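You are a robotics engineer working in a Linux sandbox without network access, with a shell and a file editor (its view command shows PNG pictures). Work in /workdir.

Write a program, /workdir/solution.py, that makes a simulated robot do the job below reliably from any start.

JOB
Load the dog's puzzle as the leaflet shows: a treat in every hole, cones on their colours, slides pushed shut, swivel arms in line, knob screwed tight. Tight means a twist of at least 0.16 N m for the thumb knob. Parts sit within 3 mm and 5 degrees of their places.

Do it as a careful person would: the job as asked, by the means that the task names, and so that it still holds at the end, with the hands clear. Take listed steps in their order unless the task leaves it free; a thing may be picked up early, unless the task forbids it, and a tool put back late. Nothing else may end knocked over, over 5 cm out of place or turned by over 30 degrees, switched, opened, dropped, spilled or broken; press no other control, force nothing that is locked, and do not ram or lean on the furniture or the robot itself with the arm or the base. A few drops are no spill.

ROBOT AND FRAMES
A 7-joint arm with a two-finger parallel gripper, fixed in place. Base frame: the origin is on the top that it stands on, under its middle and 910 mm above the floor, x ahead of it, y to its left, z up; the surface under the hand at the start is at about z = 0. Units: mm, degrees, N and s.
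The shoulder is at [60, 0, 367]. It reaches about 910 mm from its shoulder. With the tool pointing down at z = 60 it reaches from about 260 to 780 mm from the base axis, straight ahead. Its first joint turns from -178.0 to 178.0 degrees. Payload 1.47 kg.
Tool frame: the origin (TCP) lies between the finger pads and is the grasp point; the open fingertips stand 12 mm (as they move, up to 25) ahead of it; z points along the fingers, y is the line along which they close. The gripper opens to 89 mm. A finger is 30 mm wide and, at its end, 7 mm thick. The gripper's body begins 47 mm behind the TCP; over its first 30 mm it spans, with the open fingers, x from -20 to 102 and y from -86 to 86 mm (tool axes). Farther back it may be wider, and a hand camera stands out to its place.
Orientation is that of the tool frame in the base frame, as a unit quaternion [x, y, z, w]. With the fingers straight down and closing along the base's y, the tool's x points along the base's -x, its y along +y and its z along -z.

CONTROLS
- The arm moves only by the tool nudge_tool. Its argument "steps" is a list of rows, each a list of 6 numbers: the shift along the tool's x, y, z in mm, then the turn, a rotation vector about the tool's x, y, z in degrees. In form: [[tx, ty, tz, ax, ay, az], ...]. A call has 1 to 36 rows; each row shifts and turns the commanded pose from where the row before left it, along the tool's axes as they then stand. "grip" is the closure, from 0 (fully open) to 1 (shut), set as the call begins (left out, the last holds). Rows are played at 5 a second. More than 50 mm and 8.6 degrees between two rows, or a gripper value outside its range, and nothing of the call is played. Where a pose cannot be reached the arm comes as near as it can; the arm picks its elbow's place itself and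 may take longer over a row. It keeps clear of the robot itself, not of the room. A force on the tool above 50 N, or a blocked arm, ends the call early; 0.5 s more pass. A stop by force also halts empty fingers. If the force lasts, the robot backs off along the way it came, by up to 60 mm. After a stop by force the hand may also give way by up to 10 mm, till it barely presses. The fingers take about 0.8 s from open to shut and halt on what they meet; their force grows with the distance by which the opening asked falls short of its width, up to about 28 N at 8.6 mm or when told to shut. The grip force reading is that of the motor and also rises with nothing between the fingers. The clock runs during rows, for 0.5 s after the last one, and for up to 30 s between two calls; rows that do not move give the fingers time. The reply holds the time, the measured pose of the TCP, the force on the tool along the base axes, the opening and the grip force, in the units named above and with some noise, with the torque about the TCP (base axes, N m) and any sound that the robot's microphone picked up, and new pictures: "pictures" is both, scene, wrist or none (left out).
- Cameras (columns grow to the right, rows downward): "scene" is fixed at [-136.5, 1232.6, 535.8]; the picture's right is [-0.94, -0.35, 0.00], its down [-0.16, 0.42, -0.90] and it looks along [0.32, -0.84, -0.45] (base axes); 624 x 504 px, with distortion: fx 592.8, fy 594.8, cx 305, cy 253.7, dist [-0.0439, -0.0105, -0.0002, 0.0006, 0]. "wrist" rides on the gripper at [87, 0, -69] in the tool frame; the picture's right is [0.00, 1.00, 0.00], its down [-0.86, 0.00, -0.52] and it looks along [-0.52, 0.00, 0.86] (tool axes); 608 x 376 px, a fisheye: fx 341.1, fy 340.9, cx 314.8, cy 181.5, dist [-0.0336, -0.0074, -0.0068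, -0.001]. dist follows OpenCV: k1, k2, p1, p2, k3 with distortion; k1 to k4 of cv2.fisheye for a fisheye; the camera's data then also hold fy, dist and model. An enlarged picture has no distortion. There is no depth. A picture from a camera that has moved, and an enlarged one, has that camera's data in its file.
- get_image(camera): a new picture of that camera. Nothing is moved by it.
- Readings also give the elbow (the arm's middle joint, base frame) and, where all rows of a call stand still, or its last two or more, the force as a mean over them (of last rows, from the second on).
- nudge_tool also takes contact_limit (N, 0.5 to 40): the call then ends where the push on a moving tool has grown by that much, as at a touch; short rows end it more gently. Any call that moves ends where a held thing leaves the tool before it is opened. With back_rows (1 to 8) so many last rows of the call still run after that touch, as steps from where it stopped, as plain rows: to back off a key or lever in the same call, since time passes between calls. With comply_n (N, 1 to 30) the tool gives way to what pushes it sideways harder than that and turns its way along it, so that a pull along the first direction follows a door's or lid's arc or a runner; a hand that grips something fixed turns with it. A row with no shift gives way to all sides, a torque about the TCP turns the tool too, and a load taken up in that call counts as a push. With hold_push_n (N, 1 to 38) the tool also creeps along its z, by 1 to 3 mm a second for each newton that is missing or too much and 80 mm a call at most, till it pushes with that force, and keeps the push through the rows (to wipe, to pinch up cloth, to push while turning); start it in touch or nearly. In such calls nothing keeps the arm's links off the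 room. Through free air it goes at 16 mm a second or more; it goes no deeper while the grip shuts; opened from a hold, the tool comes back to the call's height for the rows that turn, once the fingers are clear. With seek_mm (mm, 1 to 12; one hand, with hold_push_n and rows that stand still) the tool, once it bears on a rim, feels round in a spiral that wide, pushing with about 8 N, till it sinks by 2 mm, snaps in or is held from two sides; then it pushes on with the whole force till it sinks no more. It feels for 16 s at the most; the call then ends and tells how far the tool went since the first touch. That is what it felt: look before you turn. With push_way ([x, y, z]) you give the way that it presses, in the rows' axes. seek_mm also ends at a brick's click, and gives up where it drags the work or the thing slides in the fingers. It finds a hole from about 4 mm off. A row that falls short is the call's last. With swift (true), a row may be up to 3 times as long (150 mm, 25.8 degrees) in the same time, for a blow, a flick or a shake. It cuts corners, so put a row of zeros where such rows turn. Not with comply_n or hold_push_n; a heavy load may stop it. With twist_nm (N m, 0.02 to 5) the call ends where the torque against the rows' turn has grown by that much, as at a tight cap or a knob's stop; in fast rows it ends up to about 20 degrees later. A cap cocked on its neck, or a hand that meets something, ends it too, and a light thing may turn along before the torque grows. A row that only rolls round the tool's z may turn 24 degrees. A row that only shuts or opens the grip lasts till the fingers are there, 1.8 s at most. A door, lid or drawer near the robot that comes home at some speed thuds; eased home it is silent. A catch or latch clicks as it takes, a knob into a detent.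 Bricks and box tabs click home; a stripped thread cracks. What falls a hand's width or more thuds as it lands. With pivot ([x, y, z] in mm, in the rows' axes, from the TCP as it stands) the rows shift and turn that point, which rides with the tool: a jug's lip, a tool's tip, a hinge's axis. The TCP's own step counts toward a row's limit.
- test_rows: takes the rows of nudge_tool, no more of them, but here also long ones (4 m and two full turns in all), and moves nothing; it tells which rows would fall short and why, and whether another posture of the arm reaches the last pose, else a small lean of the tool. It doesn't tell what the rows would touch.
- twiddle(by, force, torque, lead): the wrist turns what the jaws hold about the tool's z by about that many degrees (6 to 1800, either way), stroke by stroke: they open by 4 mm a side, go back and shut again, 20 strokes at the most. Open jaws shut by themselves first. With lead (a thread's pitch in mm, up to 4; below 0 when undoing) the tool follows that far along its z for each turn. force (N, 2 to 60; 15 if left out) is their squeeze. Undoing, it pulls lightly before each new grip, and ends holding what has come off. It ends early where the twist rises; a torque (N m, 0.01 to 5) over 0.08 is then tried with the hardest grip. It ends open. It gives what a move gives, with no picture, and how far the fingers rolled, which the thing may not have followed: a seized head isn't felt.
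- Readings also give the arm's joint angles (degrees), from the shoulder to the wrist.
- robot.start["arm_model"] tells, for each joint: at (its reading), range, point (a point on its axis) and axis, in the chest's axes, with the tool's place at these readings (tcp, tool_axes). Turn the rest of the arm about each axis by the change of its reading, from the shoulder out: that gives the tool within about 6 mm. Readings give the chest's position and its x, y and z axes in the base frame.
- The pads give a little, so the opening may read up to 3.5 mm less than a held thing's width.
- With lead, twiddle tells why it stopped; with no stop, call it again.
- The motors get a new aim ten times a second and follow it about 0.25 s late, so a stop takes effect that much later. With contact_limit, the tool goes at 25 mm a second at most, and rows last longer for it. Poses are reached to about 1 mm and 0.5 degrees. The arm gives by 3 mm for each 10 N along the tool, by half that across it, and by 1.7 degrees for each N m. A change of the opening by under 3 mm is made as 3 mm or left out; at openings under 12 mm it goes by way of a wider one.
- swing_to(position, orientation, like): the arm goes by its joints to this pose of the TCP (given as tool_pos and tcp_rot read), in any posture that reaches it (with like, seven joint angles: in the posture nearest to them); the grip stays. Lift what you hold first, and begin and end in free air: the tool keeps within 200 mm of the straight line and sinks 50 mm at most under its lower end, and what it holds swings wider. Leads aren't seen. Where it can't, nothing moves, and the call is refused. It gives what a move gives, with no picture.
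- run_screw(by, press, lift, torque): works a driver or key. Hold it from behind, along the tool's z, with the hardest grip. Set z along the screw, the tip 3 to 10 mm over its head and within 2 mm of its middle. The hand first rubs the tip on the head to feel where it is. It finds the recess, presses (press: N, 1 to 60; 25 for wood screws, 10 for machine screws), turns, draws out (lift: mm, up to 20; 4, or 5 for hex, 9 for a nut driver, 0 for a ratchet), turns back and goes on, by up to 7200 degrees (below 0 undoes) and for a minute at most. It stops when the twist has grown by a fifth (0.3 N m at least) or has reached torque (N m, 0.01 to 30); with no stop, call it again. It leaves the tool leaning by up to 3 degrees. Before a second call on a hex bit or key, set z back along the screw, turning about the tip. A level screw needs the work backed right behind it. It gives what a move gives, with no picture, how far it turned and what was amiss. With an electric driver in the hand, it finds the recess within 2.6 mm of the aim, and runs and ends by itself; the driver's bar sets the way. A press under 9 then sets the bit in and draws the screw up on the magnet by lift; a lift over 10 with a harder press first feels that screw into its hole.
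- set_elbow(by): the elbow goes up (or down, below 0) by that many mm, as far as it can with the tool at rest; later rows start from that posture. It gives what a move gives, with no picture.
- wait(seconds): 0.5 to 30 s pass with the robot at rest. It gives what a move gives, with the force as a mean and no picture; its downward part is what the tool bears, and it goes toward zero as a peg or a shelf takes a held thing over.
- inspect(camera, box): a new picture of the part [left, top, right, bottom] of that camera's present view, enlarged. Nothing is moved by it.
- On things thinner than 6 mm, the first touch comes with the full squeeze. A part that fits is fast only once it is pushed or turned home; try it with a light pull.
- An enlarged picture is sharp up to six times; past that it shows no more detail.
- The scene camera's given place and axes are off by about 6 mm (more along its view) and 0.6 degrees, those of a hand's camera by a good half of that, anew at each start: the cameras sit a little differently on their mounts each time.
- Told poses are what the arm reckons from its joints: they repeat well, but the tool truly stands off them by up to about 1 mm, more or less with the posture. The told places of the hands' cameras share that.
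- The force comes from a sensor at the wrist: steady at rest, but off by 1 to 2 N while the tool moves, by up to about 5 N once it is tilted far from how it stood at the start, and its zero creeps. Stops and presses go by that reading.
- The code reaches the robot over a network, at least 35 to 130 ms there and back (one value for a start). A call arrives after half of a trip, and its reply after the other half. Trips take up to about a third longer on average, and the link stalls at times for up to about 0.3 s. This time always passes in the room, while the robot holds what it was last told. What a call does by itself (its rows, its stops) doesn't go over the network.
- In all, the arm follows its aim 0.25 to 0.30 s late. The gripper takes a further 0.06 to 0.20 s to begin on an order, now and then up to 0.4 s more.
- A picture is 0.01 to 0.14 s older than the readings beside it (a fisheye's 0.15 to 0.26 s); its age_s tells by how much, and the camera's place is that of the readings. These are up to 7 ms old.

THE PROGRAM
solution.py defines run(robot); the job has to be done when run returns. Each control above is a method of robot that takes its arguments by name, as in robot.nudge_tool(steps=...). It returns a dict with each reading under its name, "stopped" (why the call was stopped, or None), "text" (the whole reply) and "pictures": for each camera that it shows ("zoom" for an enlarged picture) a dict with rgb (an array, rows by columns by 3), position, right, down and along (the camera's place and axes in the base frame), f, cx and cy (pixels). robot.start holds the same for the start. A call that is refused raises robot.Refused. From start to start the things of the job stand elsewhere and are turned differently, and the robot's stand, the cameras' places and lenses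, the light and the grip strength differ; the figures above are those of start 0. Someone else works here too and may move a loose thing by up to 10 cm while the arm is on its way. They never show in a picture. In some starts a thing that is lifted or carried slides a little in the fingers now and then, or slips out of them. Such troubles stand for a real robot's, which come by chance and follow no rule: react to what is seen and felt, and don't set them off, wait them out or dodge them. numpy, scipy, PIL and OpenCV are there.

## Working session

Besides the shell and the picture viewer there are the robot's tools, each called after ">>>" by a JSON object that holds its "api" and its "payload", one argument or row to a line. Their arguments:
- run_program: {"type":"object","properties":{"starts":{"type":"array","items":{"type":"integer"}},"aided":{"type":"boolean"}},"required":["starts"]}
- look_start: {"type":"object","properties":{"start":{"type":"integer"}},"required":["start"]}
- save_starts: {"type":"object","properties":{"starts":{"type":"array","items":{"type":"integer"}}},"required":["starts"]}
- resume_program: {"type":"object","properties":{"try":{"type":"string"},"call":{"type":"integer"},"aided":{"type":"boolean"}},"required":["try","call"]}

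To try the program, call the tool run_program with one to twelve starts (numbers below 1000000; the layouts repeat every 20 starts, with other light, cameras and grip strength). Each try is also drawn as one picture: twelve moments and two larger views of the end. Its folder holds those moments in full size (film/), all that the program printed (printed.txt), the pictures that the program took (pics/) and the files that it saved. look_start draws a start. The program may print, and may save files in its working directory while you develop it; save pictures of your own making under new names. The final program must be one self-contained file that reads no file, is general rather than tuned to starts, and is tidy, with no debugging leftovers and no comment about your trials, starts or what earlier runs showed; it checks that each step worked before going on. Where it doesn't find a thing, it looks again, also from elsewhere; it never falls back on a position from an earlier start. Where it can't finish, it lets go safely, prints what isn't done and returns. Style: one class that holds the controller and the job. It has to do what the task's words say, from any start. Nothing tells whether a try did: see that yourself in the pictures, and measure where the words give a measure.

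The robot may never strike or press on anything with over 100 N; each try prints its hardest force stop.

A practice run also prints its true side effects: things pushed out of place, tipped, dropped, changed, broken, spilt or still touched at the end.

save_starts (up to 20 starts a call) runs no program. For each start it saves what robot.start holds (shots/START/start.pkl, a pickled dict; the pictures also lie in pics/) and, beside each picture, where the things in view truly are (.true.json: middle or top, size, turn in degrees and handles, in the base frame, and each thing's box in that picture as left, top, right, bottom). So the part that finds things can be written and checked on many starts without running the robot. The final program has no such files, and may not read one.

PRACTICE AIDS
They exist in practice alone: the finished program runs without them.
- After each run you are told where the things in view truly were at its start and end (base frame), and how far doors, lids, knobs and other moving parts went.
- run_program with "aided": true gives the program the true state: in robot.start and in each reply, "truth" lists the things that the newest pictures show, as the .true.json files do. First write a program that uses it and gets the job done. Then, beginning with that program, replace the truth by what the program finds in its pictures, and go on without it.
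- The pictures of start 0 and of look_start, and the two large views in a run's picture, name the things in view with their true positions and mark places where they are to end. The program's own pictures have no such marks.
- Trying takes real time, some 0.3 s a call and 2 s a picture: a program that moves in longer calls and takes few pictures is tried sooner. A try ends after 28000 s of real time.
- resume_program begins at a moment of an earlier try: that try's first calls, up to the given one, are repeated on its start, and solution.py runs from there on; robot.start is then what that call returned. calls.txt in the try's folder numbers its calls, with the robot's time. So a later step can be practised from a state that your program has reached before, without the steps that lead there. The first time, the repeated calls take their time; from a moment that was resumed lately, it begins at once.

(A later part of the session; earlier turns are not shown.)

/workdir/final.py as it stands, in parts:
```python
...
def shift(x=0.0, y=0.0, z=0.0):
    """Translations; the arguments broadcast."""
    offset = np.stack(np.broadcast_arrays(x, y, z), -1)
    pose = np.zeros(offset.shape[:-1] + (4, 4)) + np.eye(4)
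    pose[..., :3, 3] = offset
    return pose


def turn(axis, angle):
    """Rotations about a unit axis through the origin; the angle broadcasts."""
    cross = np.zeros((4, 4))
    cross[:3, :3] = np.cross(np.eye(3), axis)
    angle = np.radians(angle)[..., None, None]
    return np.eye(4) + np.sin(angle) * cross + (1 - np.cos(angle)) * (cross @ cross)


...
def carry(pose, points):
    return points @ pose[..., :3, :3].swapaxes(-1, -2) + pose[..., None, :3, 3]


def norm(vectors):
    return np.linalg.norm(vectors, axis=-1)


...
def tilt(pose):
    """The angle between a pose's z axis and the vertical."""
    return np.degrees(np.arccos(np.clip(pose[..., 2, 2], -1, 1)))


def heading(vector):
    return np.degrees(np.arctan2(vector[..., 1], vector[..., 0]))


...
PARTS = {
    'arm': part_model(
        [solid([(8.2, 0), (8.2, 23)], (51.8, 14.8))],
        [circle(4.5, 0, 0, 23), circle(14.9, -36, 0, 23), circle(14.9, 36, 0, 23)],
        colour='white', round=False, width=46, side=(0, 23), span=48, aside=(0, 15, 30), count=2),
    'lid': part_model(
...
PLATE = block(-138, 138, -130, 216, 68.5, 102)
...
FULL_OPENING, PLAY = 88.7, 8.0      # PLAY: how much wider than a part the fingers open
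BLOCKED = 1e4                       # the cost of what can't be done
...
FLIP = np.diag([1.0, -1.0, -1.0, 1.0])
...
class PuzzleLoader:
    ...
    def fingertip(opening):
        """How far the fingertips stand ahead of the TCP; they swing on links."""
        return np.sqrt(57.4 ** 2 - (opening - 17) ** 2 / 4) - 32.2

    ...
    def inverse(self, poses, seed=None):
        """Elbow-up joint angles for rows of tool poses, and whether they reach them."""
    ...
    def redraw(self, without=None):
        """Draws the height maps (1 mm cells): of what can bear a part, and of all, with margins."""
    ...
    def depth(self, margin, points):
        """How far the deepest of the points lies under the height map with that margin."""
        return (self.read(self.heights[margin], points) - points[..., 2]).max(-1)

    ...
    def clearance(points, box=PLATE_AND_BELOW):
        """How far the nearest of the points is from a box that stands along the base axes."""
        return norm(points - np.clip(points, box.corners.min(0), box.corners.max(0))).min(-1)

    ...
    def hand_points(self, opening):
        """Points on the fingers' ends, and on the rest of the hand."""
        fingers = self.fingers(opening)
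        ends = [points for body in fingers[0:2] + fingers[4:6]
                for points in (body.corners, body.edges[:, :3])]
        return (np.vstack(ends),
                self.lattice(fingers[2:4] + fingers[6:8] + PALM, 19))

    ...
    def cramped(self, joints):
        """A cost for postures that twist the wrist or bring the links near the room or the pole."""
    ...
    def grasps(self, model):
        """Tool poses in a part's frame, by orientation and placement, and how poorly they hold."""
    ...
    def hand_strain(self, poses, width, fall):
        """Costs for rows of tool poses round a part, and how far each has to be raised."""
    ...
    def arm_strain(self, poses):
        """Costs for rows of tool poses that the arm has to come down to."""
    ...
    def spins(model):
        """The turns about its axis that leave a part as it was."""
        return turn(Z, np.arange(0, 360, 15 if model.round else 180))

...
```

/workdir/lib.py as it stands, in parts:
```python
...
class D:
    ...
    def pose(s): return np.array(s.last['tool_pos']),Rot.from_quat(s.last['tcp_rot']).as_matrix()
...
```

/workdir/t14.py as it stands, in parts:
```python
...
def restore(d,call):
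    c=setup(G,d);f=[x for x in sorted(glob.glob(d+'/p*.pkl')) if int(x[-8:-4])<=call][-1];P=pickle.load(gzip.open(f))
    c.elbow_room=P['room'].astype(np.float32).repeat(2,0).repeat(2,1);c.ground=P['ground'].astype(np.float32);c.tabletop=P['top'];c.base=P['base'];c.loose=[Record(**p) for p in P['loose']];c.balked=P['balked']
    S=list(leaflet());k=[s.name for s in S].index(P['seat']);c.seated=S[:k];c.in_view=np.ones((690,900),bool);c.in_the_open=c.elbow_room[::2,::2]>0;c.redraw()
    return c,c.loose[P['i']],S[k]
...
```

>>> {"api": "run_program", "payload": {
  "starts": [14,8,3,9,4,12]
}}

```text
start 14: the program ran to its end; ended at 1552 s after 902 calls; force stops 0; side effects: none; picture: runs/026_start14/film.png
truly, at the start (base frame, mm): dog puzzle base middle [292.0, 180.0, 52.0], turned -88.0 degrees; dog treat middle [276.0, 609.0, 18.0], turned 129.0 degrees; dog treat middle [280.0, 502.0, 18.0], turned 177.0 degrees; dog treat middle [425.0, 377.0, 8.0], turned -104.0 degrees; dog treat middle [86.0, 564.0, 8.0], turned 150.0 degrees; dog treat middle [387.0, 709.0, 18.0], turned 49.0 degrees; dog treat middle [317.0, 658.0, 18.0], turned 115.0 degrees; dog treat middle [175.0, 384.0, 8.0], turned -139.0 degrees; dog treat middle [511.0, 605.0, 8.0], turned -29.0 degrees; dog treat middle [458.0, 464.0, 8.0], turned -48.0 degrees; dog treat middle [228.0, 665.0, 18.0], turned 76.0 degrees; red cone middle [347.0, 404.0, 25.0], turned 11.0 degrees; yellow cone middle [269.0, 421.0, 25.0], turned 115.0 degrees; green cone middle [-28.0, 390.0, 25.0], turned 136.0 degrees; blue cone middle [458.0, 303.0, 25.0], turned -96.0 degrees; slide cover middle [200.0, -214.0, 24.0], turned -79.0 degrees
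truly, at the end (base frame, mm): dog puzzle base middle [291.0, 180.0, 52.0], turned -88.0 degrees; red cone middle [293.0, 291.0, 49.0], turned -32.0 degrees; yellow cone middle [358.0, 293.0, 49.0], turned 120.0 degrees; green cone middle [365.0, 73.0, 49.0], turned 53.0 degrees; blue cone middle [301.0, 70.0, 49.0], turned 146.0 degrees; slide cover middle [223.0, 258.0, 40.0], turned -88.0 degrees; slide cover middle [229.0, 97.0, 40.0], turned -88.0 degrees; swivel arm middle [332.0, 181.0, 69.0], turned -88.0 degrees; swivel arm middle [332.0, 182.0, 46.0], turned -88.0 degrees; swivel cover middle [332.0, 182.0, 86.0], turned -88.0 degrees; thumb knob middle [331.0, 182.0, 104.0], turned 80.0 degrees; dog puzzle leaflet middle [640.0, 329.0, 133.0], turned -83.0 degrees; biscuit barrel lid middle [640.0, -100.0, 189.0], turned -120.0 degrees
The puzzle is loaded.
1551.9 s 902 calls 150 cpu {'straight': 172, 'glide': 133, 'swing': 351}

start 8: the program ran to its end; ended at 1660 s after 987 calls; force stops 0; side effects: none; picture: runs/026_start8/film.png
truly, at the start (base frame, mm): dog puzzle base middle [236.0, -116.0, 52.0], turned -136.0 degrees; dog treat middle [537.0, 405.0, 8.0], turned -24.0 degrees; dog treat middle [463.0, 287.0, 8.0], turned 164.0 degrees; dog treat middle [499.0, 223.0, 18.0], turned 161.0 degrees; dog treat middle [373.0, 46.0, 8.0], turned 149.0 degrees; dog treat middle [440.0, -27.0, 8.0], turned -122.0 degrees; dog treat middle [152.0, 97.0, 8.0], turned 22.0 degrees; dog treat middle [296.0, 120.0, 8.0], turned 102.0 degrees; dog treat middle [656.0, 107.0, 18.0], turned 90.0 degrees; dog treat middle [644.0, 265.0, 8.0], turned -97.0 degrees; dog treat middle [421.0, 74.0, 8.0], turned 99.0 degrees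; red cone middle [730.0, 27.0, 25.0], turned 46.0 degrees; yellow cone middle [303.0, 231.0, 25.0], turned 55.0 degrees; green cone middle [500.0, -77.0, 25.0], turned 43.0 degrees; blue cone middle [694.0, 151.0, 35.0], turned -80.0 degrees; slide cover middle [-31.0, -410.0, 24.0], turned -175.0 degrees
truly, at the end (base frame, mm): dog puzzle base middle [260.0, -181.0, 52.0], turned -140.0 degrees; dog treat middle [314.0, -187.0, 69.0], turned 162.0 degrees; dog treat middle [152.0, 97.0, 8.0], turned 22.0 degrees; red cone middle [347.0, -114.0, 49.0], turned 10.0 degrees; yellow cone middle [390.0, -163.0, 49.0], turned 51.0 degrees; green cone middle [221.0, -306.0, 49.0], turned -16.0 degrees; blue cone middle [180.0, -255.0, 49.0], turned -75.0 degrees; slide cover middle [156.0, -183.0, 40.0], turned 40.0 degrees; slide cover middle [280.0, -79.0, 40.0], turned -140.0 degrees; swivel arm middle [286.0, -211.0, 69.0], turned 40.0 degrees; swivel arm middle [287.0, -211.0, 46.0], turned -140.0 degrees; swivel cover middle [27.0, -460.0, 16.0], turned 56.0 degrees; thumb knob middle [117.0, -570.0, 12.0], turned -166.0 degrees; dog puzzle leaflet middle [548.0, -290.0, 133.0], turned -145.0 degrees; biscuit barrel lid middle [311.0, -594.0, 189.0], turned -165.0 degrees
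Not done: right treat in the upper arm, lid, knob
1660.0 s 987 calls 205 cpu {'straight': 325, 'glide': 244, 'swing': 370}

start 3: the program ran to its end; ended at 1573 s after 972 calls; force stops 0; side effects: none; picture: runs/026_start3/film.png
truly, at the start (base frame, mm): dog puzzle base middle [220.0, 235.0, 52.0], turned -90.0 degrees; dog treat middle [124.0, 651.0, 18.0], turned 93.0 degrees; dog treat middle [33.0, 531.0, 8.0], turned -110.0 degrees; dog treat middle [228.0, 448.0, 8.0], turned -18.0 degrees; dog treat middle [134.0, 596.0, 18.0], turned 1.0 degrees; dog treat middle [338.0, 517.0, 8.0], turned -22.0 degrees; dog treat middle [427.0, 645.0, 8.0], turned 28.0 degrees; dog treat middle [365.0, 699.0, 18.0], turned 136.0 degrees; dog treat middle [-14.0, 647.0, 8.0], turned -115.0 degrees; dog treat middle [132.0, 723.0, 18.0], turned 87.0 degrees; dog treat middle [398.0, 357.0, 8.0], turned -80.0 degrees; red cone middle [117.0, 451.0, 25.0], turned -95.0 degrees; yellow cone middle [331.0, 448.0, 25.0], turned 27.0 degrees; green cone middle [13.0, 398.0, 25.0], turned 115.0 degrees; blue cone middle [282.0, 672.0, 35.0], turned 111.0 degrees; slide cover middle [407.0, 24.0, 14.0], turned 79.0 degrees
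truly, at the end (base frame, mm): dog puzzle base middle [233.0, 232.0, 52.0], turned -91.0 degrees; red cone middle [240.0, 342.0, 49.0], turned -161.0 degrees; yellow cone middle [303.0, 341.0, 49.0], turned 24.0 degrees; green cone middle [301.0, 121.0, 49.0], turned 25.0 degrees; blue cone middle [236.0, 121.0, 49.0], turned 172.0 degrees; slide cover middle [167.0, 151.0, 40.0], turned 89.0 degrees; slide cover middle [168.0, 313.0, 40.0], turned -91.0 degrees; swivel arm middle [273.0, 231.0, 69.0], turned 90.0 degrees; swivel arm middle [273.0, 231.0, 46.0], turned 90.0 degrees; swivel cover middle [272.0, 231.0, 86.0], turned -90.0 degrees; thumb knob middle [273.0, 231.0, 104.0], turned -56.0 degrees
The puzzle is loaded.
1572.4 s 972 calls 166 cpu {'straight': 117, 'glide': 138, 'swing': 360}

start 9: the program ran to its end; ended at 1697 s after 992 calls; force stops 0; side effects: none; picture: runs/026_start9/film.png
truly, at the start (base frame, mm): dog puzzle base middle [266.0, 98.0, 52.0], turned -87.0 degrees; dog treat middle [172.0, 465.0, 18.0], turned -87.0 degrees; dog treat middle [127.0, 705.0, 8.0], turned 47.0 degrees; dog treat middle [137.0, 304.0, 8.0], turned 130.0 degrees; dog treat middle [107.0, 355.0, 8.0], turned 8.0 degrees; dog treat middle [278.0, 293.0, 8.0], turned -139.0 degrees; dog treat middle [416.0, 88.0, 8.0], turned -76.0 degrees; dog treat middle [208.0, 578.0, 18.0], turned -117.0 degrees; dog treat middle [161.0, 534.0, 18.0], turned -166.0 degrees; dog treat middle [53.0, 648.0, 8.0], turned 28.0 degrees; red cone middle [16.0, 231.0, 25.0], turned -124.0 degrees; yellow cone middle [7.0, 456.0, 25.0], turned -162.0 degrees; green cone middle [38.0, 338.0, 25.0], turned -37.0 degrees; blue cone middle [448.0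, 443.0, 21.0], turned 33.0 degrees; slide cover middle [206.0, -350.0, 14.0], turned -29.0 degrees; slide cover middle [210.0, -120.0, 24.0], turned -123.0 degrees
truly, at the end (base frame, mm): dog puzzle base middle [266.0, 98.0, 52.0], turned -87.0 degrees; red cone middle [266.0, 208.0, 49.0], turned 150.0 degrees; yellow cone middle [330.0, 211.0, 49.0], turned -162.0 degrees; green cone middle [341.0, -8.0, 49.0], turned -106.0 degrees; blue cone middle [276.0, -12.0, 49.0], turned -166.0 degrees; slide cover middle [205.0, 14.0, 40.0], turned 93.0 degrees; slide cover middle [196.0, 175.0, 40.0], turned -87.0 degrees; swivel arm middle [305.0, 100.0, 69.0], turned 93.0 degrees; swivel arm middle [306.0, 99.0, 46.0], turned -87.0 degrees; swivel cover middle [306.0, 100.0, 86.0], turned -87.0 degrees; thumb knob middle [306.0, 100.0, 104.0], turned -48.0 degrees; dog puzzle leaflet middle [579.0, 246.0, 133.0], turned -91.0 degrees
The puzzle is loaded.
1697.1 s 992 calls 168 cpu {'straight': 193, 'glide': 259, 'swing': 321}

start 4: the program ran to its end; ended at 1456 s after 894 calls; force stops 0; side effects: none; picture: runs/026_start4/film.png
truly, at the start (base frame, mm): dog puzzle base middle [261.0, -136.0, 52.0], turned -138.0 degrees; dog treat middle [557.0, 283.0, 18.0], turned 32.0 degrees; dog treat middle [500.0, 87.0, 18.0], turned -161.0 degrees; dog treat middle [421.0, 334.0, 8.0], turned 146.0 degrees; dog treat middle [582.0, 193.0, 18.0], turned -163.0 degrees; dog treat middle [385.0, 100.0, 8.0], turned -15.0 degrees; dog treat middle [451.0, 124.0, 18.0], turned -158.0 degrees; dog treat middle [751.0, 61.0, 8.0], turned -8.0 degrees; dog treat middle [393.0, 207.0, 8.0], turned -88.0 degrees; dog treat middle [715.0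, 136.0, 18.0], turned 138.0 degrees; dog treat middle [594.0, -64.0, 8.0], turned 169.0 degrees; red cone middle [435.0, -226.0, 25.0], turned -151.0 degrees; yellow cone middle [624.0, 15.0, 35.0], turned -11.0 degrees; green cone middle [198.0, 124.0, 25.0], turned 116.0 degrees; blue cone middle [510.0, -95.0, 25.0], turned 74.0 degrees; slide cover middle [33.0, -300.0, 24.0], turned -163.0 degrees
truly, at the end (base frame, mm): dog puzzle base middle [261.0, -136.0, 52.0], turned -138.0 degrees; red cone middle [346.0, -66.0, 49.0], turned -152.0 degrees; yellow cone middle [389.0, -114.0, 49.0], turned -17.0 degrees; green cone middle [226.0, -262.0, 49.0], turned 75.0 degrees; blue cone middle [182.0, -214.0, 49.0], turned 69.0 degrees; slide cover middle [276.0, -33.0, 40.0], turned -138.0 degrees; slide cover middle [157.0, -142.0, 40.0], turned 42.0 degrees; swivel arm middle [287.0, -166.0, 46.0], turned -138.0 degrees; swivel arm middle [287.0, -166.0, 69.0], turned -138.0 degrees; swivel cover middle [287.0, -166.0, 86.0], turned 42.0 degrees; thumb knob middle [287.0, -166.0, 104.0], turned 67.0 degrees; dog puzzle leaflet middle [592.0, -333.0, 133.0], turned -135.0 degrees; biscuit barrel lid middle [311.0, -594.0, 189.0], turned -165.0 degrees
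The puzzle is loaded.
1456.2 s 894 calls 140 cpu {'straight': 127, 'glide': 188, 'swing': 283}

start 12: the program ran to its end; ended at 1502 s after 891 calls; force stops 0; side effects: none; picture: runs/026_start12/film.png
truly, at the start (base frame, mm): dog puzzle base middle [312.0, -42.0, 52.0], turned -140.0 degrees; dog treat middle [266.0, 225.0, 8.0], turned -120.0 degrees; dog treat middle [807.0, 96.0, 8.0], turned -108.0 degrees; dog treat middle [565.0, 397.0, 8.0], turned -63.0 degrees; dog treat middle [616.0, 377.0, 18.0], turned 10.0 degrees; dog treat middle [515.0, -58.0, 8.0], turned 36.0 degrees; dog treat middle [522.0, 263.0, 18.0], turned -42.0 degrees; dog treat middle [441.0, 182.0, 8.0], turned -96.0 degrees; dog treat middle [518.0, 55.0, 8.0], turned -147.0 degrees; dog treat middle [572.0, -16.0, 8.0], turned -122.0 degrees; dog treat middle [547.0, 93.0, 8.0], turned 148.0 degrees; red cone middle [677.0, 190.0, 35.0], turned 2.0 degrees; yellow cone middle [492.0, 365.0, 25.0], turned -12.0 degrees; green cone middle [699.0, 343.0, 30.0], turned -58.0 degrees; blue cone middle [620.0, -72.0, 25.0], turned 29.0 degrees; slide cover middle [222.0, -470.0, 14.0], turned -141.0 degrees
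truly, at the end (base frame, mm): dog puzzle base middle [312.0, -42.0, 52.0], turned -140.0 degrees; red cone middle [399.0, 25.0, 49.0], turned -52.0 degrees; yellow cone middle [442.0, -25.0, 49.0], turned -14.0 degrees; green cone middle [273.0, -167.0, 49.0], turned 11.0 degrees; blue cone middle [232.0, -117.0, 49.0], turned -95.0 degrees; slide cover middle [207.0, -44.0, 40.0], turned 40.0 degrees; slide cover middle [331.0, 61.0, 40.0], turned -140.0 degrees; swivel arm middle [338.0, -73.0, 46.0], turned -140.0 degrees; swivel arm middle [338.0, -73.0, 69.0], turned 40.0 degrees; swivel cover middle [338.0, -73.0, 86.0], turned -140.0 degrees; thumb knob middle [338.0, -73.0, 104.0], turned 139.0 degrees; dog puzzle leaflet middle [709.0, -207.0, 133.0], turned -134.0 degrees
The puzzle is loaded.
1502.1 s 891 calls 150 cpu {'straight': 163, 'glide': 114, 'swing': 346}
```

```bash
cd /workdir && python sum.py 026 330
```

```text
== 026_start12 The puzzle is loaded. | 1502.1 s 891 calls 150 cpu {'straight': 163, 'glide': 114, 'swing': 346}
  L562 right t upper arm #735: trav- pick-
  L630 knob #823: seat:v224=.58 seat:v226=.59 seat:v228=.59 MISFITinf ALIGN seat:v230=.69
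== 026_start14 The puzzle is loaded. | 1551.9 s 902 calls 150 cpu {'straight': 172, 'glide': 133, 'swing': 351}
  L10 t blue cone #58: pick:v23=.10 pick-
  L204 left slide #304: seat:v93=.71 seat:v95=.69
  L415 lower tarm #554: low- low- low- low-
== 026_start3 The puzzle is loaded. | 1572.4 s 972 calls 166 cpu {'straight': 117, 'glide': 138, 'swing': 360}
  L19 t blue cone #68: pick:v24=.06 pick-
  L361 yellow cone #495: low-
  L433 lower tarm #577: NOPLAN NUDGE
  L534 upper tarm #708: meas:v187=.37 meas:v189=.36
  L568 left t upper arm #758: trav- pick-
  L607 right t upper arm #805: trav- pick-
  L675 knob #890: cost76 aside+
== 026_start4 The puzzle is loaded. | 1456.2 s 894 calls 140 cpu {'straight': 127, 'glide': 188, 'swing': 283}
  L345 yellow cone #470: low-
  L601 lid #795: low- low- low- low-
  L647 knob #845: seat:v226=.70
== 026_start8 Not done: right treat in the upper arm, lid, knob | 1660.0 s 987 calls 205 cpu {'straight': 325, 'glide': 244, 'swing': 370}
  L0 start: base:v18=.19
  L14 t blue cone #64: base:v24=.18 FINDBASE lineup-
  L177 t right slide #280: pick-
  L261 right slide #395: held:v107=.63 held:v107=.57 held:v107=.66 held:v107=.56 held:v107=.26 held:v107=.51 held:v107=.30 held:v107=.70 held:v107=.57 held:v107=.51 held:v107=.36 held:v107=.54 held:v107=.32
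  L318 blue cone #443: low-
  L456 lower tarm #633: low-
  L487 left t lower arm #670: pick-
  L529 right t lower arm #730: NOPLAN NUDGE meas:v185=.74
  L596 left t upper arm #817: pick- NOPLAN NUDGE SLIP#867
  L644 right t upper arm #887: NOPLAN NUDGE NOPLAN NUDGE NOPLAN NUDGE NOPLAN NUDGE NOPLAN NUDGE NOPLAN NUDGE NOPLAN NUDGE NOPLAN NUDGE NOPLAN NUDGE NOPLAN NUDGE NOPLAN NUDGE
== 026_start9 The puzzle is loaded. | 1697.1 s 992 calls 168 cpu {'straight': 193, 'glide': 259, 'swing': 321}
  L134 t left slide #215: SLIP#234 pick-
  L293 blue cone #419: meas:v111=.52 cost165 held:v115=.50 held:v115=.46 held:v115=.53 held:v115=.33 held:v115=.43 held:v115=.53 held:v115=.51 held:v115=.52 held:v115=.35 held:v115=.47 held:v116=.45 aside+ cost178 held:v122=.69 held:v122=.26 held:v122=.47 held:v122=.54 held:v122=.27 held:v122=.28 held:v122=.40 held:v122=.57 held:v122=.24 aside+
  L494 lower tarm #645: low- low- low- low-
  L633 left t upper arm #823: cost77
  L668 right t upper arm #865: SLIP#883
```

```bash
cd /workdir && grep -n ">make_room" -A32 runs/026_start8/log.txt | cut -c1-200; grep -n "fit see_base\|fit find_base" runs/026_start8/log.txt | awk '{s=$0; sub(/.*d\[/,"",s); split(s,a," "); if (a[1]^2+a[2]^2>9) print}' | cut -c1-150 | head -20
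```

```text
8:>make_room  @80.3 #60
9-  best_stroke arr(24, 4, 4) <[ 236.3 -115.6    0.1] y-136.7 t0.0> <[ 272.3 -115.6    0.1] y-136.7 t0.0> 16.00 -> <[ 0.  40.  87.2] y105.0 t0.0> (0.1)
10-  . #61 nudge_tool g=0.73 [246.7, -64.2, 264.9] F[0.1, -0.6, -0.7] w23.6 0.1N   
11-  fit see_base [v18] 0.19 d[-0.3 -0.3 -1.4 -0.  -0.  -0.7]
12-  see_base  -> False (0.1)
13-<make_room -> None (0.2)
14->fill treat under the blue cone @102.9 #64
15-  >study {kind=treat pose=<[373.5  45.4   0.1] y-1.2 t0.4> merit=2.07} @102.9 #64
16-    measure {kind=treat pose=<[373.5  45.4   0.1] y-1.2 t0.4> merit=2.07} [v20,v22] -> 0.93 (0.2)
17-  <study -> {kind=treat pose=<[372.7  45.2   0.7] y2.3 t0.0> merit=2.00} (3.6)
18-  plan {kind=treat pose=<[372.7  45.2   0.7] y2.3 t0.0> merit=2.00} treat under the blue cone 0 -> {cost=23.64 hold=<[ 4.4  0.  30.8] y0.0 t10.0> direct=True} (0.9)
19-  >pick {kind=treat pose=<[372.7  45.2   0.7] y2.3 t0.0> merit=2.00} {cost=23.64 hold=<[ 4.4  0.  30.8] y0.0 t10.0> direct=True} @111.4 #72
20-    . #73 nudge_tool g=0.66 [402.2, 69.9, 153.0] F[0.1, 0.0, -0.2] w29.6 0.2N   
21-    fit pick [v23] 0.99 d[-0.  -0.2 -0.2  0.   0.  -0. ]
22-    lower <[377.   45.2  31.3] y2.3 t10.0> -> True (0.0)
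23-    . #81 nudge_tool g=0.78 [377.1, 44.6, 30.8] F[0.2, 0.1, -0.1] w21.2 5.6N   
24-  <pick -> True (0.1)
25-  >place treat under the blue cone @129.6 #83
26-    best_put {cost=arr(24,)} -> <[ 159.7 -194.7   32.4] y-1.7 t0.0> (0.0)
27-    >line_up treat under the blue cone <[ 159.7 -194.7   32.4] y-1.7 t0.0> @129.6 #83
28-      fit see_base [v24] 0.18 d[-0.6 -0.4  1.5 -0.   0.  -0.4]
29-      see_base  -> False (0.1)
30-      >find_base  @134.1 #87
31-        fit find_base [v25,v26,v27] 0.77 d[-1.1 -0.1  0.2  0.   0.  -2.3]
32-      <find_base -> None (0.9)
33-    <line_up -> None (1.0)
34-    best_put {cost=arr(24,)} -> <[ 179.7 -254.4   32.3] y-20.1 t0.0> (0.0)
35-    >line_up treat under the blue cone <[ 179.7 -254.4   32.3] y-20.1 t0.0> @153.7 #99
36-      fit see_base [v28] 0.97 d[-1.1 -1.4 -0.1 -0.   0.  -0. ]
37-      see_base  -> True (0.1)
38-      fit see_base [v29] 0.96 d[-0.  -0.3  0.1  0.   0.  -0. ]
39-      see_base  -> True (0.1)
40-      fit see_held [v30] 0.86 d[-1.2 -0.4 -0.4  0.3 -0.2  0. ]
```

```bash
cd /workdir && sed -n '529,545p;596,625p;644,656p' runs/026_start8/log.txt | cut -c1-190; ls runs/026_start8/p0[789]*
```

```text
>fill right treat in the lower arm @1294.6 #730
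  >study {kind=treat pose=<[152.3  98.1  -0.1] y-1.0 t1.5> merit=1.73} @1294.6 #730
    measure {kind=treat pose=<[152.3  98.1  -0.1] y-1.0 t1.5> merit=1.73} [v179,v181] -> 0.93 (0.2)
  <study -> {kind=treat pose=<[152.3  97.1   0.5] y-2.2 t0.0> merit=2.00} (2.9)
  plan {kind=treat pose=<[152.3  97.1   0.5] y-2.2 t0.0> merit=2.00} right treat in the lower arm 0 -> None (1.7)
  >nudge {kind=treat pose=<[152.3  97.1   0.5] y-2.2 t0.0> merit=2.00} @1307.8 #740
  <nudge -> None (0.0)
  >study {kind=treat pose=<[499.1 222.2  10.3] y-2.2 t0.0> merit=2.00} @1307.8 #740
    measure {kind=treat pose=<[499.1 222.2  10.3] y-2.2 t0.0> merit=2.00} [v183,v185] -> 0.74 (1.0)
  <study -> {kind=treat pose=<[499.4 220.8  10.4] y-1.2 t0.0> merit=2.00} (5.5)
  plan {kind=treat pose=<[499.4 220.8  10.4] y-1.2 t0.0> merit=2.00} right treat in the lower arm 1 -> {cost=22.06 hold=<[-5.   0.  31.1] y0.0 t0.0> direct=True} (1.1)
  >pick {kind=treat pose=<[499.4 220.8  10.4] y-1.2 t0.0> merit=2.00} {cost=22.06 hold=<[-5.   0.  31.1] y0.0 t0.0> direct=True} @1322.9 #748
    . #749 nudge_tool g=0.66 [463.2, 209.7, 163.0] F[0.0, 1.1, 1.1] w28.8 0.1N   
    fit pick [v186] 0.72 d[ 0.1 -0.6 -0.1 -0.  -0.  -0. ]
    lower <[495.2 217.8  41.5] y28.8 t0.0> -> True (0.0)
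    . #758 nudge_tool g=0.78 [494.8, 217.7, 42.1] F[0.4, 0.8, 1.3] w20.4 0.8N   
  <pick -> True (0.2)
>fill left treat in the upper arm @1436.5 #817
  >study {kind=treat pose=<[462.4 287.1   0.4] y-1.1 t0.0> merit=2.00} @1436.5 #817
    measure {kind=treat pose=<[462.4 287.1   0.4] y-1.1 t0.0> merit=2.00} [v202,v204] -> 0.91 (0.2)
  <study -> {kind=treat pose=<[464.5 286.9  -0.8] y2.1 t0.0> merit=2.00} (2.2)
  plan {kind=treat pose=<[464.5 286.9  -0.8] y2.1 t0.0> merit=2.00} left treat in the upper arm 0 -> {cost=21.27 hold=<[ 0.   0.  31.1] y0.0 t0.0> direct=True} (1.1)
  >pick {kind=treat pose=<[464.5 286.9  -0.8] y2.1 t0.0> merit=2.00} {cost=21.27 hold=<[ 0.   0.  31.1] y0.0 t0.0> direct=True} @1464.9 #828
    . #829 nudge_tool g=0.66 [463.5, 285.7, 157.8] F[0.7, 0.9, 0.8] w29.6 0.0N   
    fit pick [v205] 0.97 d[-1.4 -1.5 -0.   0.   0.  -0. ]
    lower <[463.1 285.5  30.3] y32.1 t0.0> -> True (0.0)
    . #838 nudge_tool g=0.78 [463.5, 285.1, 30.2] F[0.4, 1.1, 1.1] w29.2 0.5N   
    . #839 nudge_tool g=0.67 [463.5, 285.1, 30.1] F[0.4, 1.1, 1.2] w28.8 0.1N   
  <pick -> False (0.2)
  >study {kind=treat pose=<[152.3  97.1   0.5] y-2.2 t0.0> merit=2.00} @1485.9 #840
    measure {kind=treat pose=<[152.3  97.1   0.5] y-2.2 t0.0> merit=2.00} [v207,v209] -> 0.91 (0.1)
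  <study -> {kind=treat pose=<[152.3  97.1   0.9] y-2.2 t0.0> merit=2.00} (2.1)
  plan {kind=treat pose=<[152.3  97.1   0.9] y-2.2 t0.0> merit=2.00} left treat in the upper arm 1 -> None (1.2)
  >nudge {kind=treat pose=<[152.3  97.1   0.9] y-2.2 t0.0> merit=2.00} @1499.3 #849
  <nudge -> None (0.0)
  >study {kind=treat pose=<[464.5 286.9  -0.8] y2.1 t0.0> merit=2.00} @1499.3 #849
    measure {kind=treat pose=<[464.5 286.9  -0.8] y2.1 t0.0> merit=2.00} [v211,v213] -> 0.91 (0.2)
  <study -> {kind=treat pose=<[465.3 285.6  -0.7] y3.4 t0.0> merit=2.00} (2.1)
  plan {kind=treat pose=<[465.3 285.6  -0.7] y3.4 t0.0> merit=2.00} left treat in the upper arm 2 -> {cost=21.26 hold=<[ 0.   0.  31.1] y0.0 t0.0> direct=True} (0.9)
  >pick {kind=treat pose=<[465.3 285.6  -0.7] y3.4 t0.0> merit=2.00} {cost=21.26 hold=<[ 0.   0.  31.1] y0.0 t0.0> direct=True} @1509.1 #857
    . #858 nudge_tool g=0.66 [435.9, 310.8, 152.1] F[0.4, 0.7, 0.6] w28.8 0.0N   
    fit pick [v214] 0.97 d[-1.3 -1.1 -0.1  0.   0.  -0. ]
    lower <[464.  284.4  30.3] y33.4 t0.0> -> True (0.0)
    . #867 nudge_tool g=0.78 [463.9, 284.5, 30.2] F[0.3, 1.0, 0.8] w20.4 1.6N stopped in row 1: the held thing left the tool; the commanded pose is now the measured one  
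  <pick -> True (0.2)
  >place left treat in the upper arm @1528.5 #869
    best_put {cost=arr(24,)} -> <[ 313.6 -189.5   75.6] y24.8 t0.0> (0.0)
>fill right treat in the upper arm @1550.5 #887
  >study {kind=treat pose=<[152.3  97.1   0.9] y-2.2 t0.0> merit=2.00} @1550.5 #887
    measure {kind=treat pose=<[152.3  97.1   0.9] y-2.2 t0.0> merit=2.00} [v221,v223] -> 0.93 (0.1)
  <study -> {kind=treat pose=<[152.4  97.1   0.4] y-4.5 t0.0> merit=2.00} (2.2)
  plan {kind=treat pose=<[152.4  97.1   0.4] y-4.5 t0.0> merit=2.00} right treat in the upper arm 0 -> None (1.2)
  >nudge {kind=treat pose=<[152.4  97.1   0.4] y-4.5 t0.0> merit=2.00} @1562.5 #896
  <nudge -> None (0.0)
  >study {kind=treat pose=<[152.4  97.1   0.4] y-4.5 t0.0> merit=2.00} @1562.5 #896
    measure {kind=treat pose=<[152.4  97.1   0.4] y-4.5 t0.0> merit=2.00} [v225,v227] -> 0.93 (0.1)
  <study -> {kind=treat pose=<[151.9  96.7   0.7] y-3.9 t0.0> merit=2.00} (2.2)
  plan {kind=treat pose=<[151.9  96.7   0.7] y-3.9 t0.0> merit=2.00} right treat in the upper arm 1 -> None (1.2)
  >nudge {kind=treat pose=<[151.9  96.7   0.7] y-3.9 t0.0> merit=2.00} @1571.0 #904
  <nudge -> None (0.0)
runs/026_start8/p0700.pkl
runs/026_start8/p0740.pkl
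runs/026_start8/p0748.pkl
runs/026_start8/p0788.pkl
runs/026_start8/p0828.pkl
runs/026_start8/p0849.pkl
runs/026_start8/p0857.pkl
runs/026_start8/p0896.pkl
runs/026_start8/p0904.pkl
runs/026_start8/p0912.pkl
runs/026_start8/p0920.pkl
runs/026_start8/p0928.pkl
runs/026_start8/p0936.pkl
runs/026_start8/p0944.pkl
runs/026_start8/p0952.pkl
runs/026_start8/p0960.pkl
runs/026_start8/p0968.pkl
runs/026_start8/p0976.pkl
```

```bash
cd /workdir && cat t14.py | head -30; grep -n "#234 \|#883 " -B3 -A2 runs/026_start9/log.txt | cut -c1-200; grep -h "g=0.[5-9].*" runs/026*/log.txt | awk '{print $4,$(NF-1),$NF}' | sort | uniq -c | sort -rn | head -0; python show.py 026_start8 179 180 181 221 222 223
```

```text
from off import *
import gzip,sys
exec(open('final.py').read());G=globals()
def restore(d,call):
    c=setup(G,d);f=[x for x in sorted(glob.glob(d+'/p*.pkl')) if int(x[-8:-4])<=call][-1];P=pickle.load(gzip.open(f))
    c.elbow_room=P['room'].astype(np.float32).repeat(2,0).repeat(2,1);c.ground=P['ground'].astype(np.float32);c.tabletop=P['top'];c.base=P['base'];c.loose=[Record(**p) for p in P['loose']];c.balked=P['balked']
    S=list(leaflet());k=[s.name for s in S].index(P['seat']);c.seated=S[:k];c.in_view=np.ones((690,900),bool);c.in_the_open=c.elbow_room[::2,::2]>0;c.redraw()
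    return c,c.loose[P['i']],S[k]
if __name__=='__main__':
    d='runs/013_start9';c,_,_=restore(d,293);v=view(G,c,d,83)
    print([(p.kind,p.pose[:2,3].round(),round(p.merit,2)) for p in c.loose if p.kind in('slide','lid','arm')])
    c.take_stock([v]);print([(p.kind,p.pose[:2,3].round(),round(p.merit,2)) for p in c.loose if p.kind in('slide','lid','arm')])
    im=None
    for p in c.loose: im=draw(c,v,PARTS[p.kind],p.pose,k=2,im=im)
    cv2.imwrite('pics/a.png',im[...,::-1])
141-    fit pick [v63] 0.96 d[-0.1 -0.3 -0.1 -0.   0.  -0. ]
142-    lower <[170.6 461.1  42.6] y77.2 t10.0> -> True (0.0)
143-    . #233 nudge_tool g=0.78 [170.9, 461.4, 42.5] F[0.5, 0.5, 0.2] w20.7 5.6N   
144:    . #234 nudge_tool g=-1.00 [170.8, 461.1, 45.7] F[0.3, 0.5, 0.2] w20.7 2.6N stopped in row 2: the held thing left the tool; the commanded pose is now the measured one  
145-    . #235 nudge_tool g=0.67 [170.8, 461.1, 45.8] F[0.4, 0.6, 0.3] w28.8 0.0N   
146-  <pick -> False (0.2)
--
674-    . #874 nudge_tool g=0.66 [135.9, 451.5, 163.4] F[1.6, -0.1, 0.3] w28.8 0.0N   
675-    fit pick [v218] 0.92 d[ 0.2 -0.5 -0.1 -0.   0.  -0. ]
676-    lower <[172.1 463.9  41. ] y78.6 t0.0> -> True (0.0)
677:    . #883 nudge_tool g=0.78 [171.9, 463.7, 41.0] F[1.5, -0.2, 0.4] w21.2 2.2N stopped in row 1: the held thing left the tool; the commanded pose is now the measured one  
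678-  <pick -> True (0.2)
679-  >place right treat in the upper arm @1387.9 #885
```

View /workdir/pics/a.png

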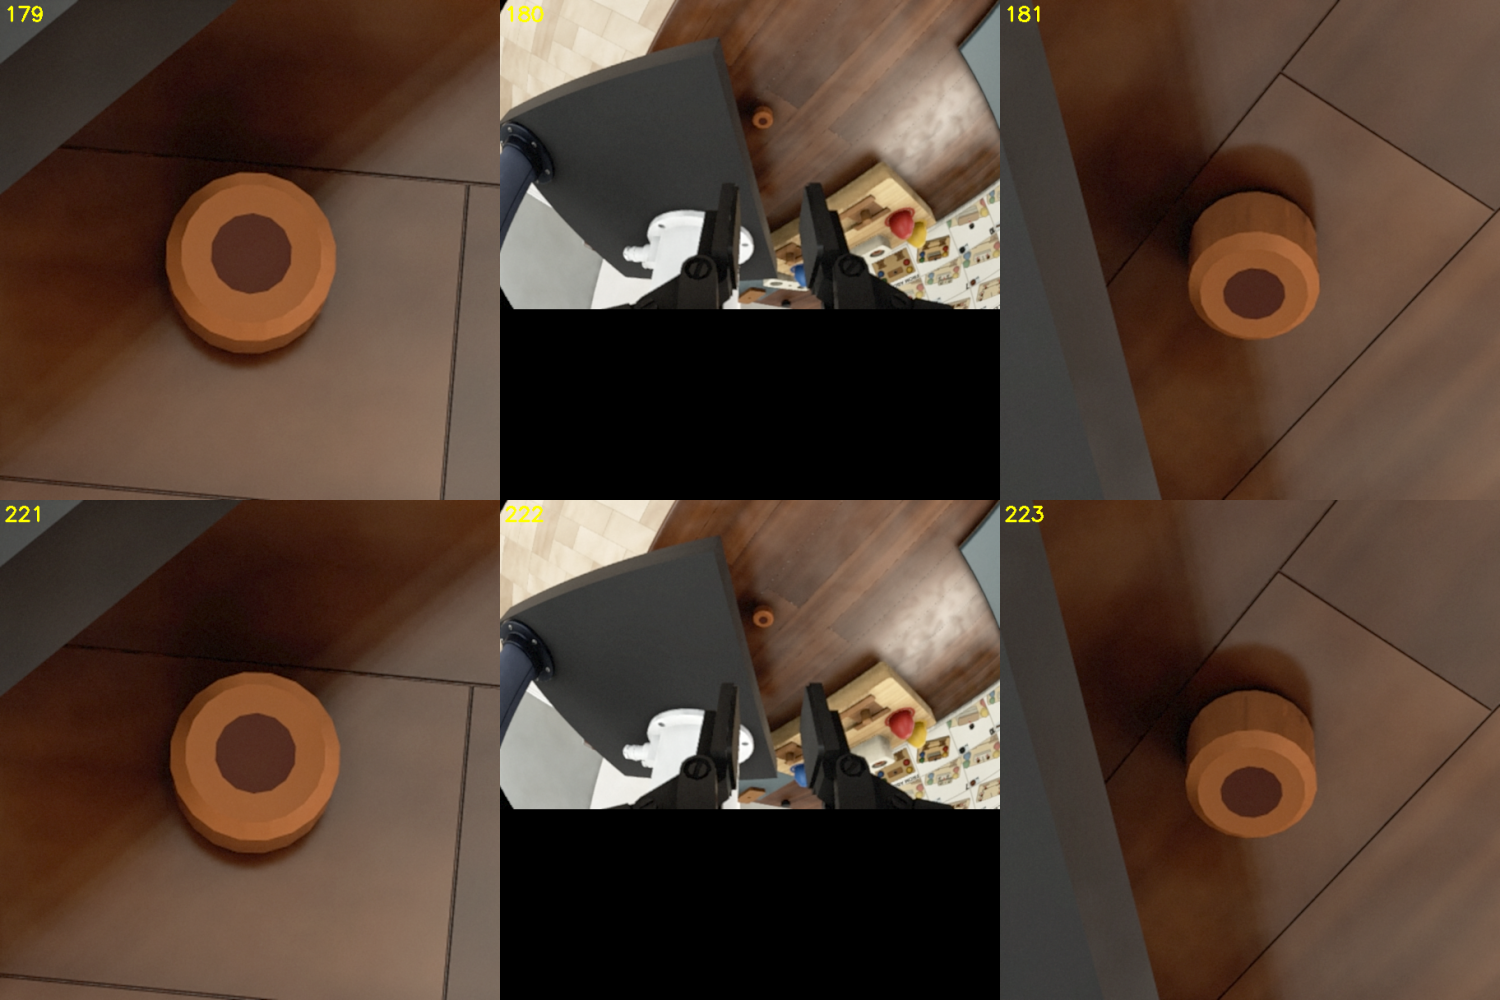

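```bash
cd /workdir && cat > t38.py <<'E'
from t14 import *
c,part,seat=restore('runs/026_start8',896)
m=PARTS['treat'];holds,sl=c.grasps(m);spins=c.spins(m);c.redraw(part)
poses=((part.pose@spins)@holds[:,:,None])[sl<BLOCKED].reshape(-1,4,4)
poses=poses[tilt(poses@FLIP)<=70]
cost=np.concatenate([c.hand_strain(poses[i:i+1000],m.width,0)[0] for i in range(0,len(poses),1000)])
ok=poses[cost<BLOCKED];hc=cost[cost<BLOCKED];print(len(poses),len(ok))
j,r=c.inverse(ok);r2=c.inverse(shift(z=70)@ok,j)[1];print('reach',r.sum(),(r&r2).sum())
a=c.arm_strain(ok);k=np.argsort(a+hc)[:6]
for i in k: print(round(hc[i]),round(a[i]),r[i],r2[i],'tilt',tilt(ok[i]@FLIP).round(),'zdir',heading(ok[i][:3,2]).round(),'x',heading(ok[i][:3,0]).round(),j[i].round(),c.cramped(j[i][None]).round())
print(c.arm.limits)
E
python t38.py
```

```text
11664 14
reach 8 0
26 10007 True False tilt 10.0 zdir 176.0 x -4.0 [ 56.  16.   1. 170. 100.   9. -39.] [6.]
27 10007 True False tilt 10.0 zdir 176.0 x -4.0 [ 56.  17.   1. 169. 102.   9. -41.] [6.]
53 10006 True False tilt 10.0 zdir -169.0 x 11.0 [ 49.  17.  10. 170.  92.   5. -44.] [4.]
55 10006 True False tilt 10.0 zdir -169.0 x 11.0 [ 48.  18.  11. 169.  94.   4. -46.] [5.]
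71 10008 True False tilt 10.0 zdir 176.0 x -4.0 [ 57.  16.   1. 170. 102.   9. -40.] [6.]
71 10008 True False tilt 10.0 zdir 176.0 x -4.0 [ 57.  15.   1. 171. 100.   9. -38.] [6.]
[[-175. -116. -175.   -3. -175.  -95. -175.]
 [ 175.  118.  175.  181.  175.  178.  175.]]
```

```bash
cd /workdir && cat >> t38.py <<'E'
ends,rest=c.hand_points(m.width+PLAY);ends[:,2]+=c.fingertip(m.width)-c.fingertip(m.width+PLAY)
for pitch in (10,20,30,40,50):
  for aside in (0,5,8):
    p=part.pose@turn(Z,-heading(part.pose[:,0]))@shift(aside,0,3+15*np.sin(np.radians(pitch)))@turn(Y,pitch)@FLIP@shift(z=-c.fingertip(22))
    e,r=carry(p,ends),carry(p,rest);j,ok=c.inverse(p[None])
    print(pitch,aside,'d0',c.depth(0,e).round(1),'rest',c.depth(2,r).round(1),'plate',c.clearance(np.r_[e,r]).round(1),c.clearance(np.r_[e,r],PLATE).round(1),ok,j.round(),c.inverse((shift(z=70)@p)[None],j)[1],c.cramped(j).round())
print([(p.kind,p.pose[:3,3].round(),round(p.merit,2)) for p in c.loose if norm(p.pose[:2,3]-part.pose[:2,3])<200])
print(c.heights[0][602-40:602+120:8,997-40:997+41:8].round())
E
python t38.py | tail -n +11
```

```text
10 0 d0 -3.4 rest -42.1 plate 0.0 7.2 [ True] [[ 59.  17.   1. 170. 102.   9. -42.]] [False] [6.]
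10 5 d0 -3.4 rest -42.1 plate 4.6 11.0 [ True] [[ 57.  17.   1. 170. 100.   8. -41.]] [False] [6.]
10 8 d0 -3.4 rest -42.1 plate 7.6 11.6 [ True] [[ 57.  17.   2. 170.  98.   8. -41.]] [False] [6.]
20 0 d0 -3.4 rest -40.3 plate 0.3 19.1 [ True] [[ 44.  14.   1. 172.  59.  16. -15.]] [False] [0.]
20 5 d0 -3.4 rest -40.3 plate 5.3 23.9 [ True] [[ 43.  14.   1. 171.  57.  16. -14.]] [ True] [0.]
20 8 d0 -3.4 rest -40.3 plate 8.3 26.8 [ True] [[ 42.  14.   1. 171.  55.  16. -13.]] [ True] [0.]
30 0 d0 -3.4 rest -31.3 plate 1.4 26.5 [ True] [[ 32.  17.   0. 166.  36.  27.  -4.]] [ True] [0.]
30 5 d0 -3.4 rest -31.3 plate 6.4 30.6 [ True] [[ 31.  18.   0. 166.  34.  27.  -4.]] [ True] [0.]
30 8 d0 -3.4 rest -31.3 plate 9.4 33.2 [ True] [[ 30.  18.   0. 165.  33.  27.  -3.]] [ True] [0.]
40 0 d0 -3.4 rest -9.1 plate 2.9 31.7 [ True] [[ 25.  23.   0. 158.  26.  38.  -1.]] [ True] [0.]
40 5 d0 -3.4 rest -9.1 plate 7.9 35.5 [ True] [[ 24.  24.   0. 158.  25.  39.  -1.]] [ True] [0.]
40 8 d0 -3.4 rest -9.1 plate 10.9 37.8 [ True] [[ 24.  24.   0. 157.  25.  39.  -1.]] [ True] [0.]
50 0 d0 -3.4 rest 13.4 plate 4.8 35.4 [ True] [[ 21.  31.   0. 150.  21.  49.  -0.]] [ True] [0.]
50 5 d0 -3.4 rest 13.4 plate 9.8 38.6 [ True] [[ 21.  31.   0. 149.  21.  50.   0.]] [ True] [0.]
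50 8 d0 -3.4 rest 13.4 plate 12.8 40.5 [ True] [[ 20.  31.   0. 148.  20.  50.   0.]] [ True] [0.]
[('treat', array([152.,  97.,   0.]), 2.0)]
[[0. 0. 0. 0. 0. 0. 0. 0. 0. 0. 0.]
 [0. 0. 0. 0. 0. 0. 0. 0. 0. 0. 0.]
 [0. 0. 0. 0. 0. 0. 0. 0. 0. 0. 0.]
 [0. 0. 0. 0. 0. 0. 0. 0. 0. 0. 0.]
 [0. 0. 0. 0. 0. 0. 0. 0. 0. 0. 0.]
 [0. 0. 0. 0. 0. 0. 0. 0. 0. 0. 0.]
 [0. 0. 0. 0. 0. 0. 0. 0. 0. 0. 0.]
 [0. 0. 0. 0. 0. 0. 0. 0. 0. 0. 0.]
 [0. 0. 0. 0. 0. 0. 0. 0. 0. 0. 0.]
 [0. 0. 0. 0. 0. 0. 0. 0. 0. 0. 0.]
 [0. 0. 0. 0. 0. 0. 0. 0. 0. 0. 0.]
 [0. 0. 0. 0. 0. 0. 0. 0. 0. 0. 0.]
 [0. 0. 0. 0. 0. 0. 0. 0. 0. 0. 0.]
 [0. 0. 0. 0. 0. 0. 0. 0. 0. 0. 0.]
 [0. 0. 0. 0. 0. 0. 0. 0. 0. 0. 0.]
 [0. 0. 0. 0. 0. 0. 0. 0. 0. 0. 0.]
 [0. 0. 0. 0. 0. 0. 0. 0. 0. 0. 0.]
 [0. 0. 0. 0. 0. 0. 0. 0. 0. 0. 0.]
 [0. 0. 0. 0. 0. 0. 0. 0. 0. 0. 0.]
 [0. 0. 0. 0. 0. 0. 0. 0. 0. 0. 0.]]
```

```bash
cd /workdir && sed -n '836,841p;866,869p' runs/026_start8/calls.txt | cut -c1-200; sed -n '232,236p' runs/026_start9/calls.txt | cut -c1-160; for d in runs/026*; do grep -h "g=0.78" $d/log.txt | sed 's/.* w\([0-9.]*\) \([0-9.]*\)N.*/\1\/\2/' | tr '\n' ' '; echo; done; grep -h "g=0.67" runs/026*/log.txt | sed 's/.* w\([0-9.]*\) \([0-9.]*\)N.*/\1/' | sort -n | tr '\n' ' '
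```

```text
836 1479.2 s nudge_tool
837 1481.2 s nudge_tool
838 1483.0 s nudge_tool
839 1484.4 s nudge_tool
840 1485.9 s nudge_tool
841 1489.0 s nudge_tool
866 1524.1 s nudge_tool
867 1526.0 s nudge_tool
868 1527.3 s nudge_tool
869 1528.5 s nudge_tool
232 329.6 s nudge_tool
233 331.3 s nudge_tool
234 332.1 s nudge_tool
235 333.2 s nudge_tool
236 334.6 s nudge_tool
21.1/3.9 21.1/3.2 21.1/2.5 21.1/2.8 21.1/2.4 21.1/3.5 21.1/3.7 21.1/2.4 21.1/3.7 20.9/1.8 
21.8/3.6 21.1/3.1 21.8/3.3 21.1/4.6 21.1/3.9 21.8/3.9 20.8/2.7 21.1/3.1 21.1/4.1 21.8/3.5 
20.8/2.7 21.6/3.6 21.1/4.6 21.1/2.8 20.8/2.1 21.1/2.8 21.6/3.6 20.8/2.1 21.1/3.2 21.6/3.9 
21.2/3.8 21.2/3.1 21.2/4.9 21.2/3.3 21.2/5.9 21.2/3.1 21.2/3.5 21.2/3.5 21.2/3.9 21.2/6.0 
21.2/5.6 21.2/6.2 20.8/4.0 20.8/2.4 21.2/6.4 24.4/0.1 20.8/5.9 19.6/25.1 21.2/4.2 20.4/0.8 29.2/0.5 20.4/1.6 
20.7/3.8 21.2/3.5 21.2/6.1 21.2/3.9 20.7/5.6 21.6/3.9 20.7/4.0 20.7/3.1 21.2/5.6 21.6/3.4 21.2/2.2 
28.3 28.3 28.4 28.4 28.4 28.4 28.4 28.7 28.7 28.7 28.7 28.7 28.7 28.7 28.7 28.8 28.8 28.8 28.8 28.8 28.8 28.8 28.8 28.8 28.8 28.8 28.8 28.8 28.8 28.8 28.8 28.8 28.8 28.8 28.8 28.8 28.8 28.8 28.8 28.8 28.8 28.8 28.8 28.8 28.8 28.8 28.8 28.8 28.8 29.1 29.1 29.2 29.2 29.2 29.2 29.2 29.5 29.6 29.6 29.6 29.7 29.7 29.7 
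```

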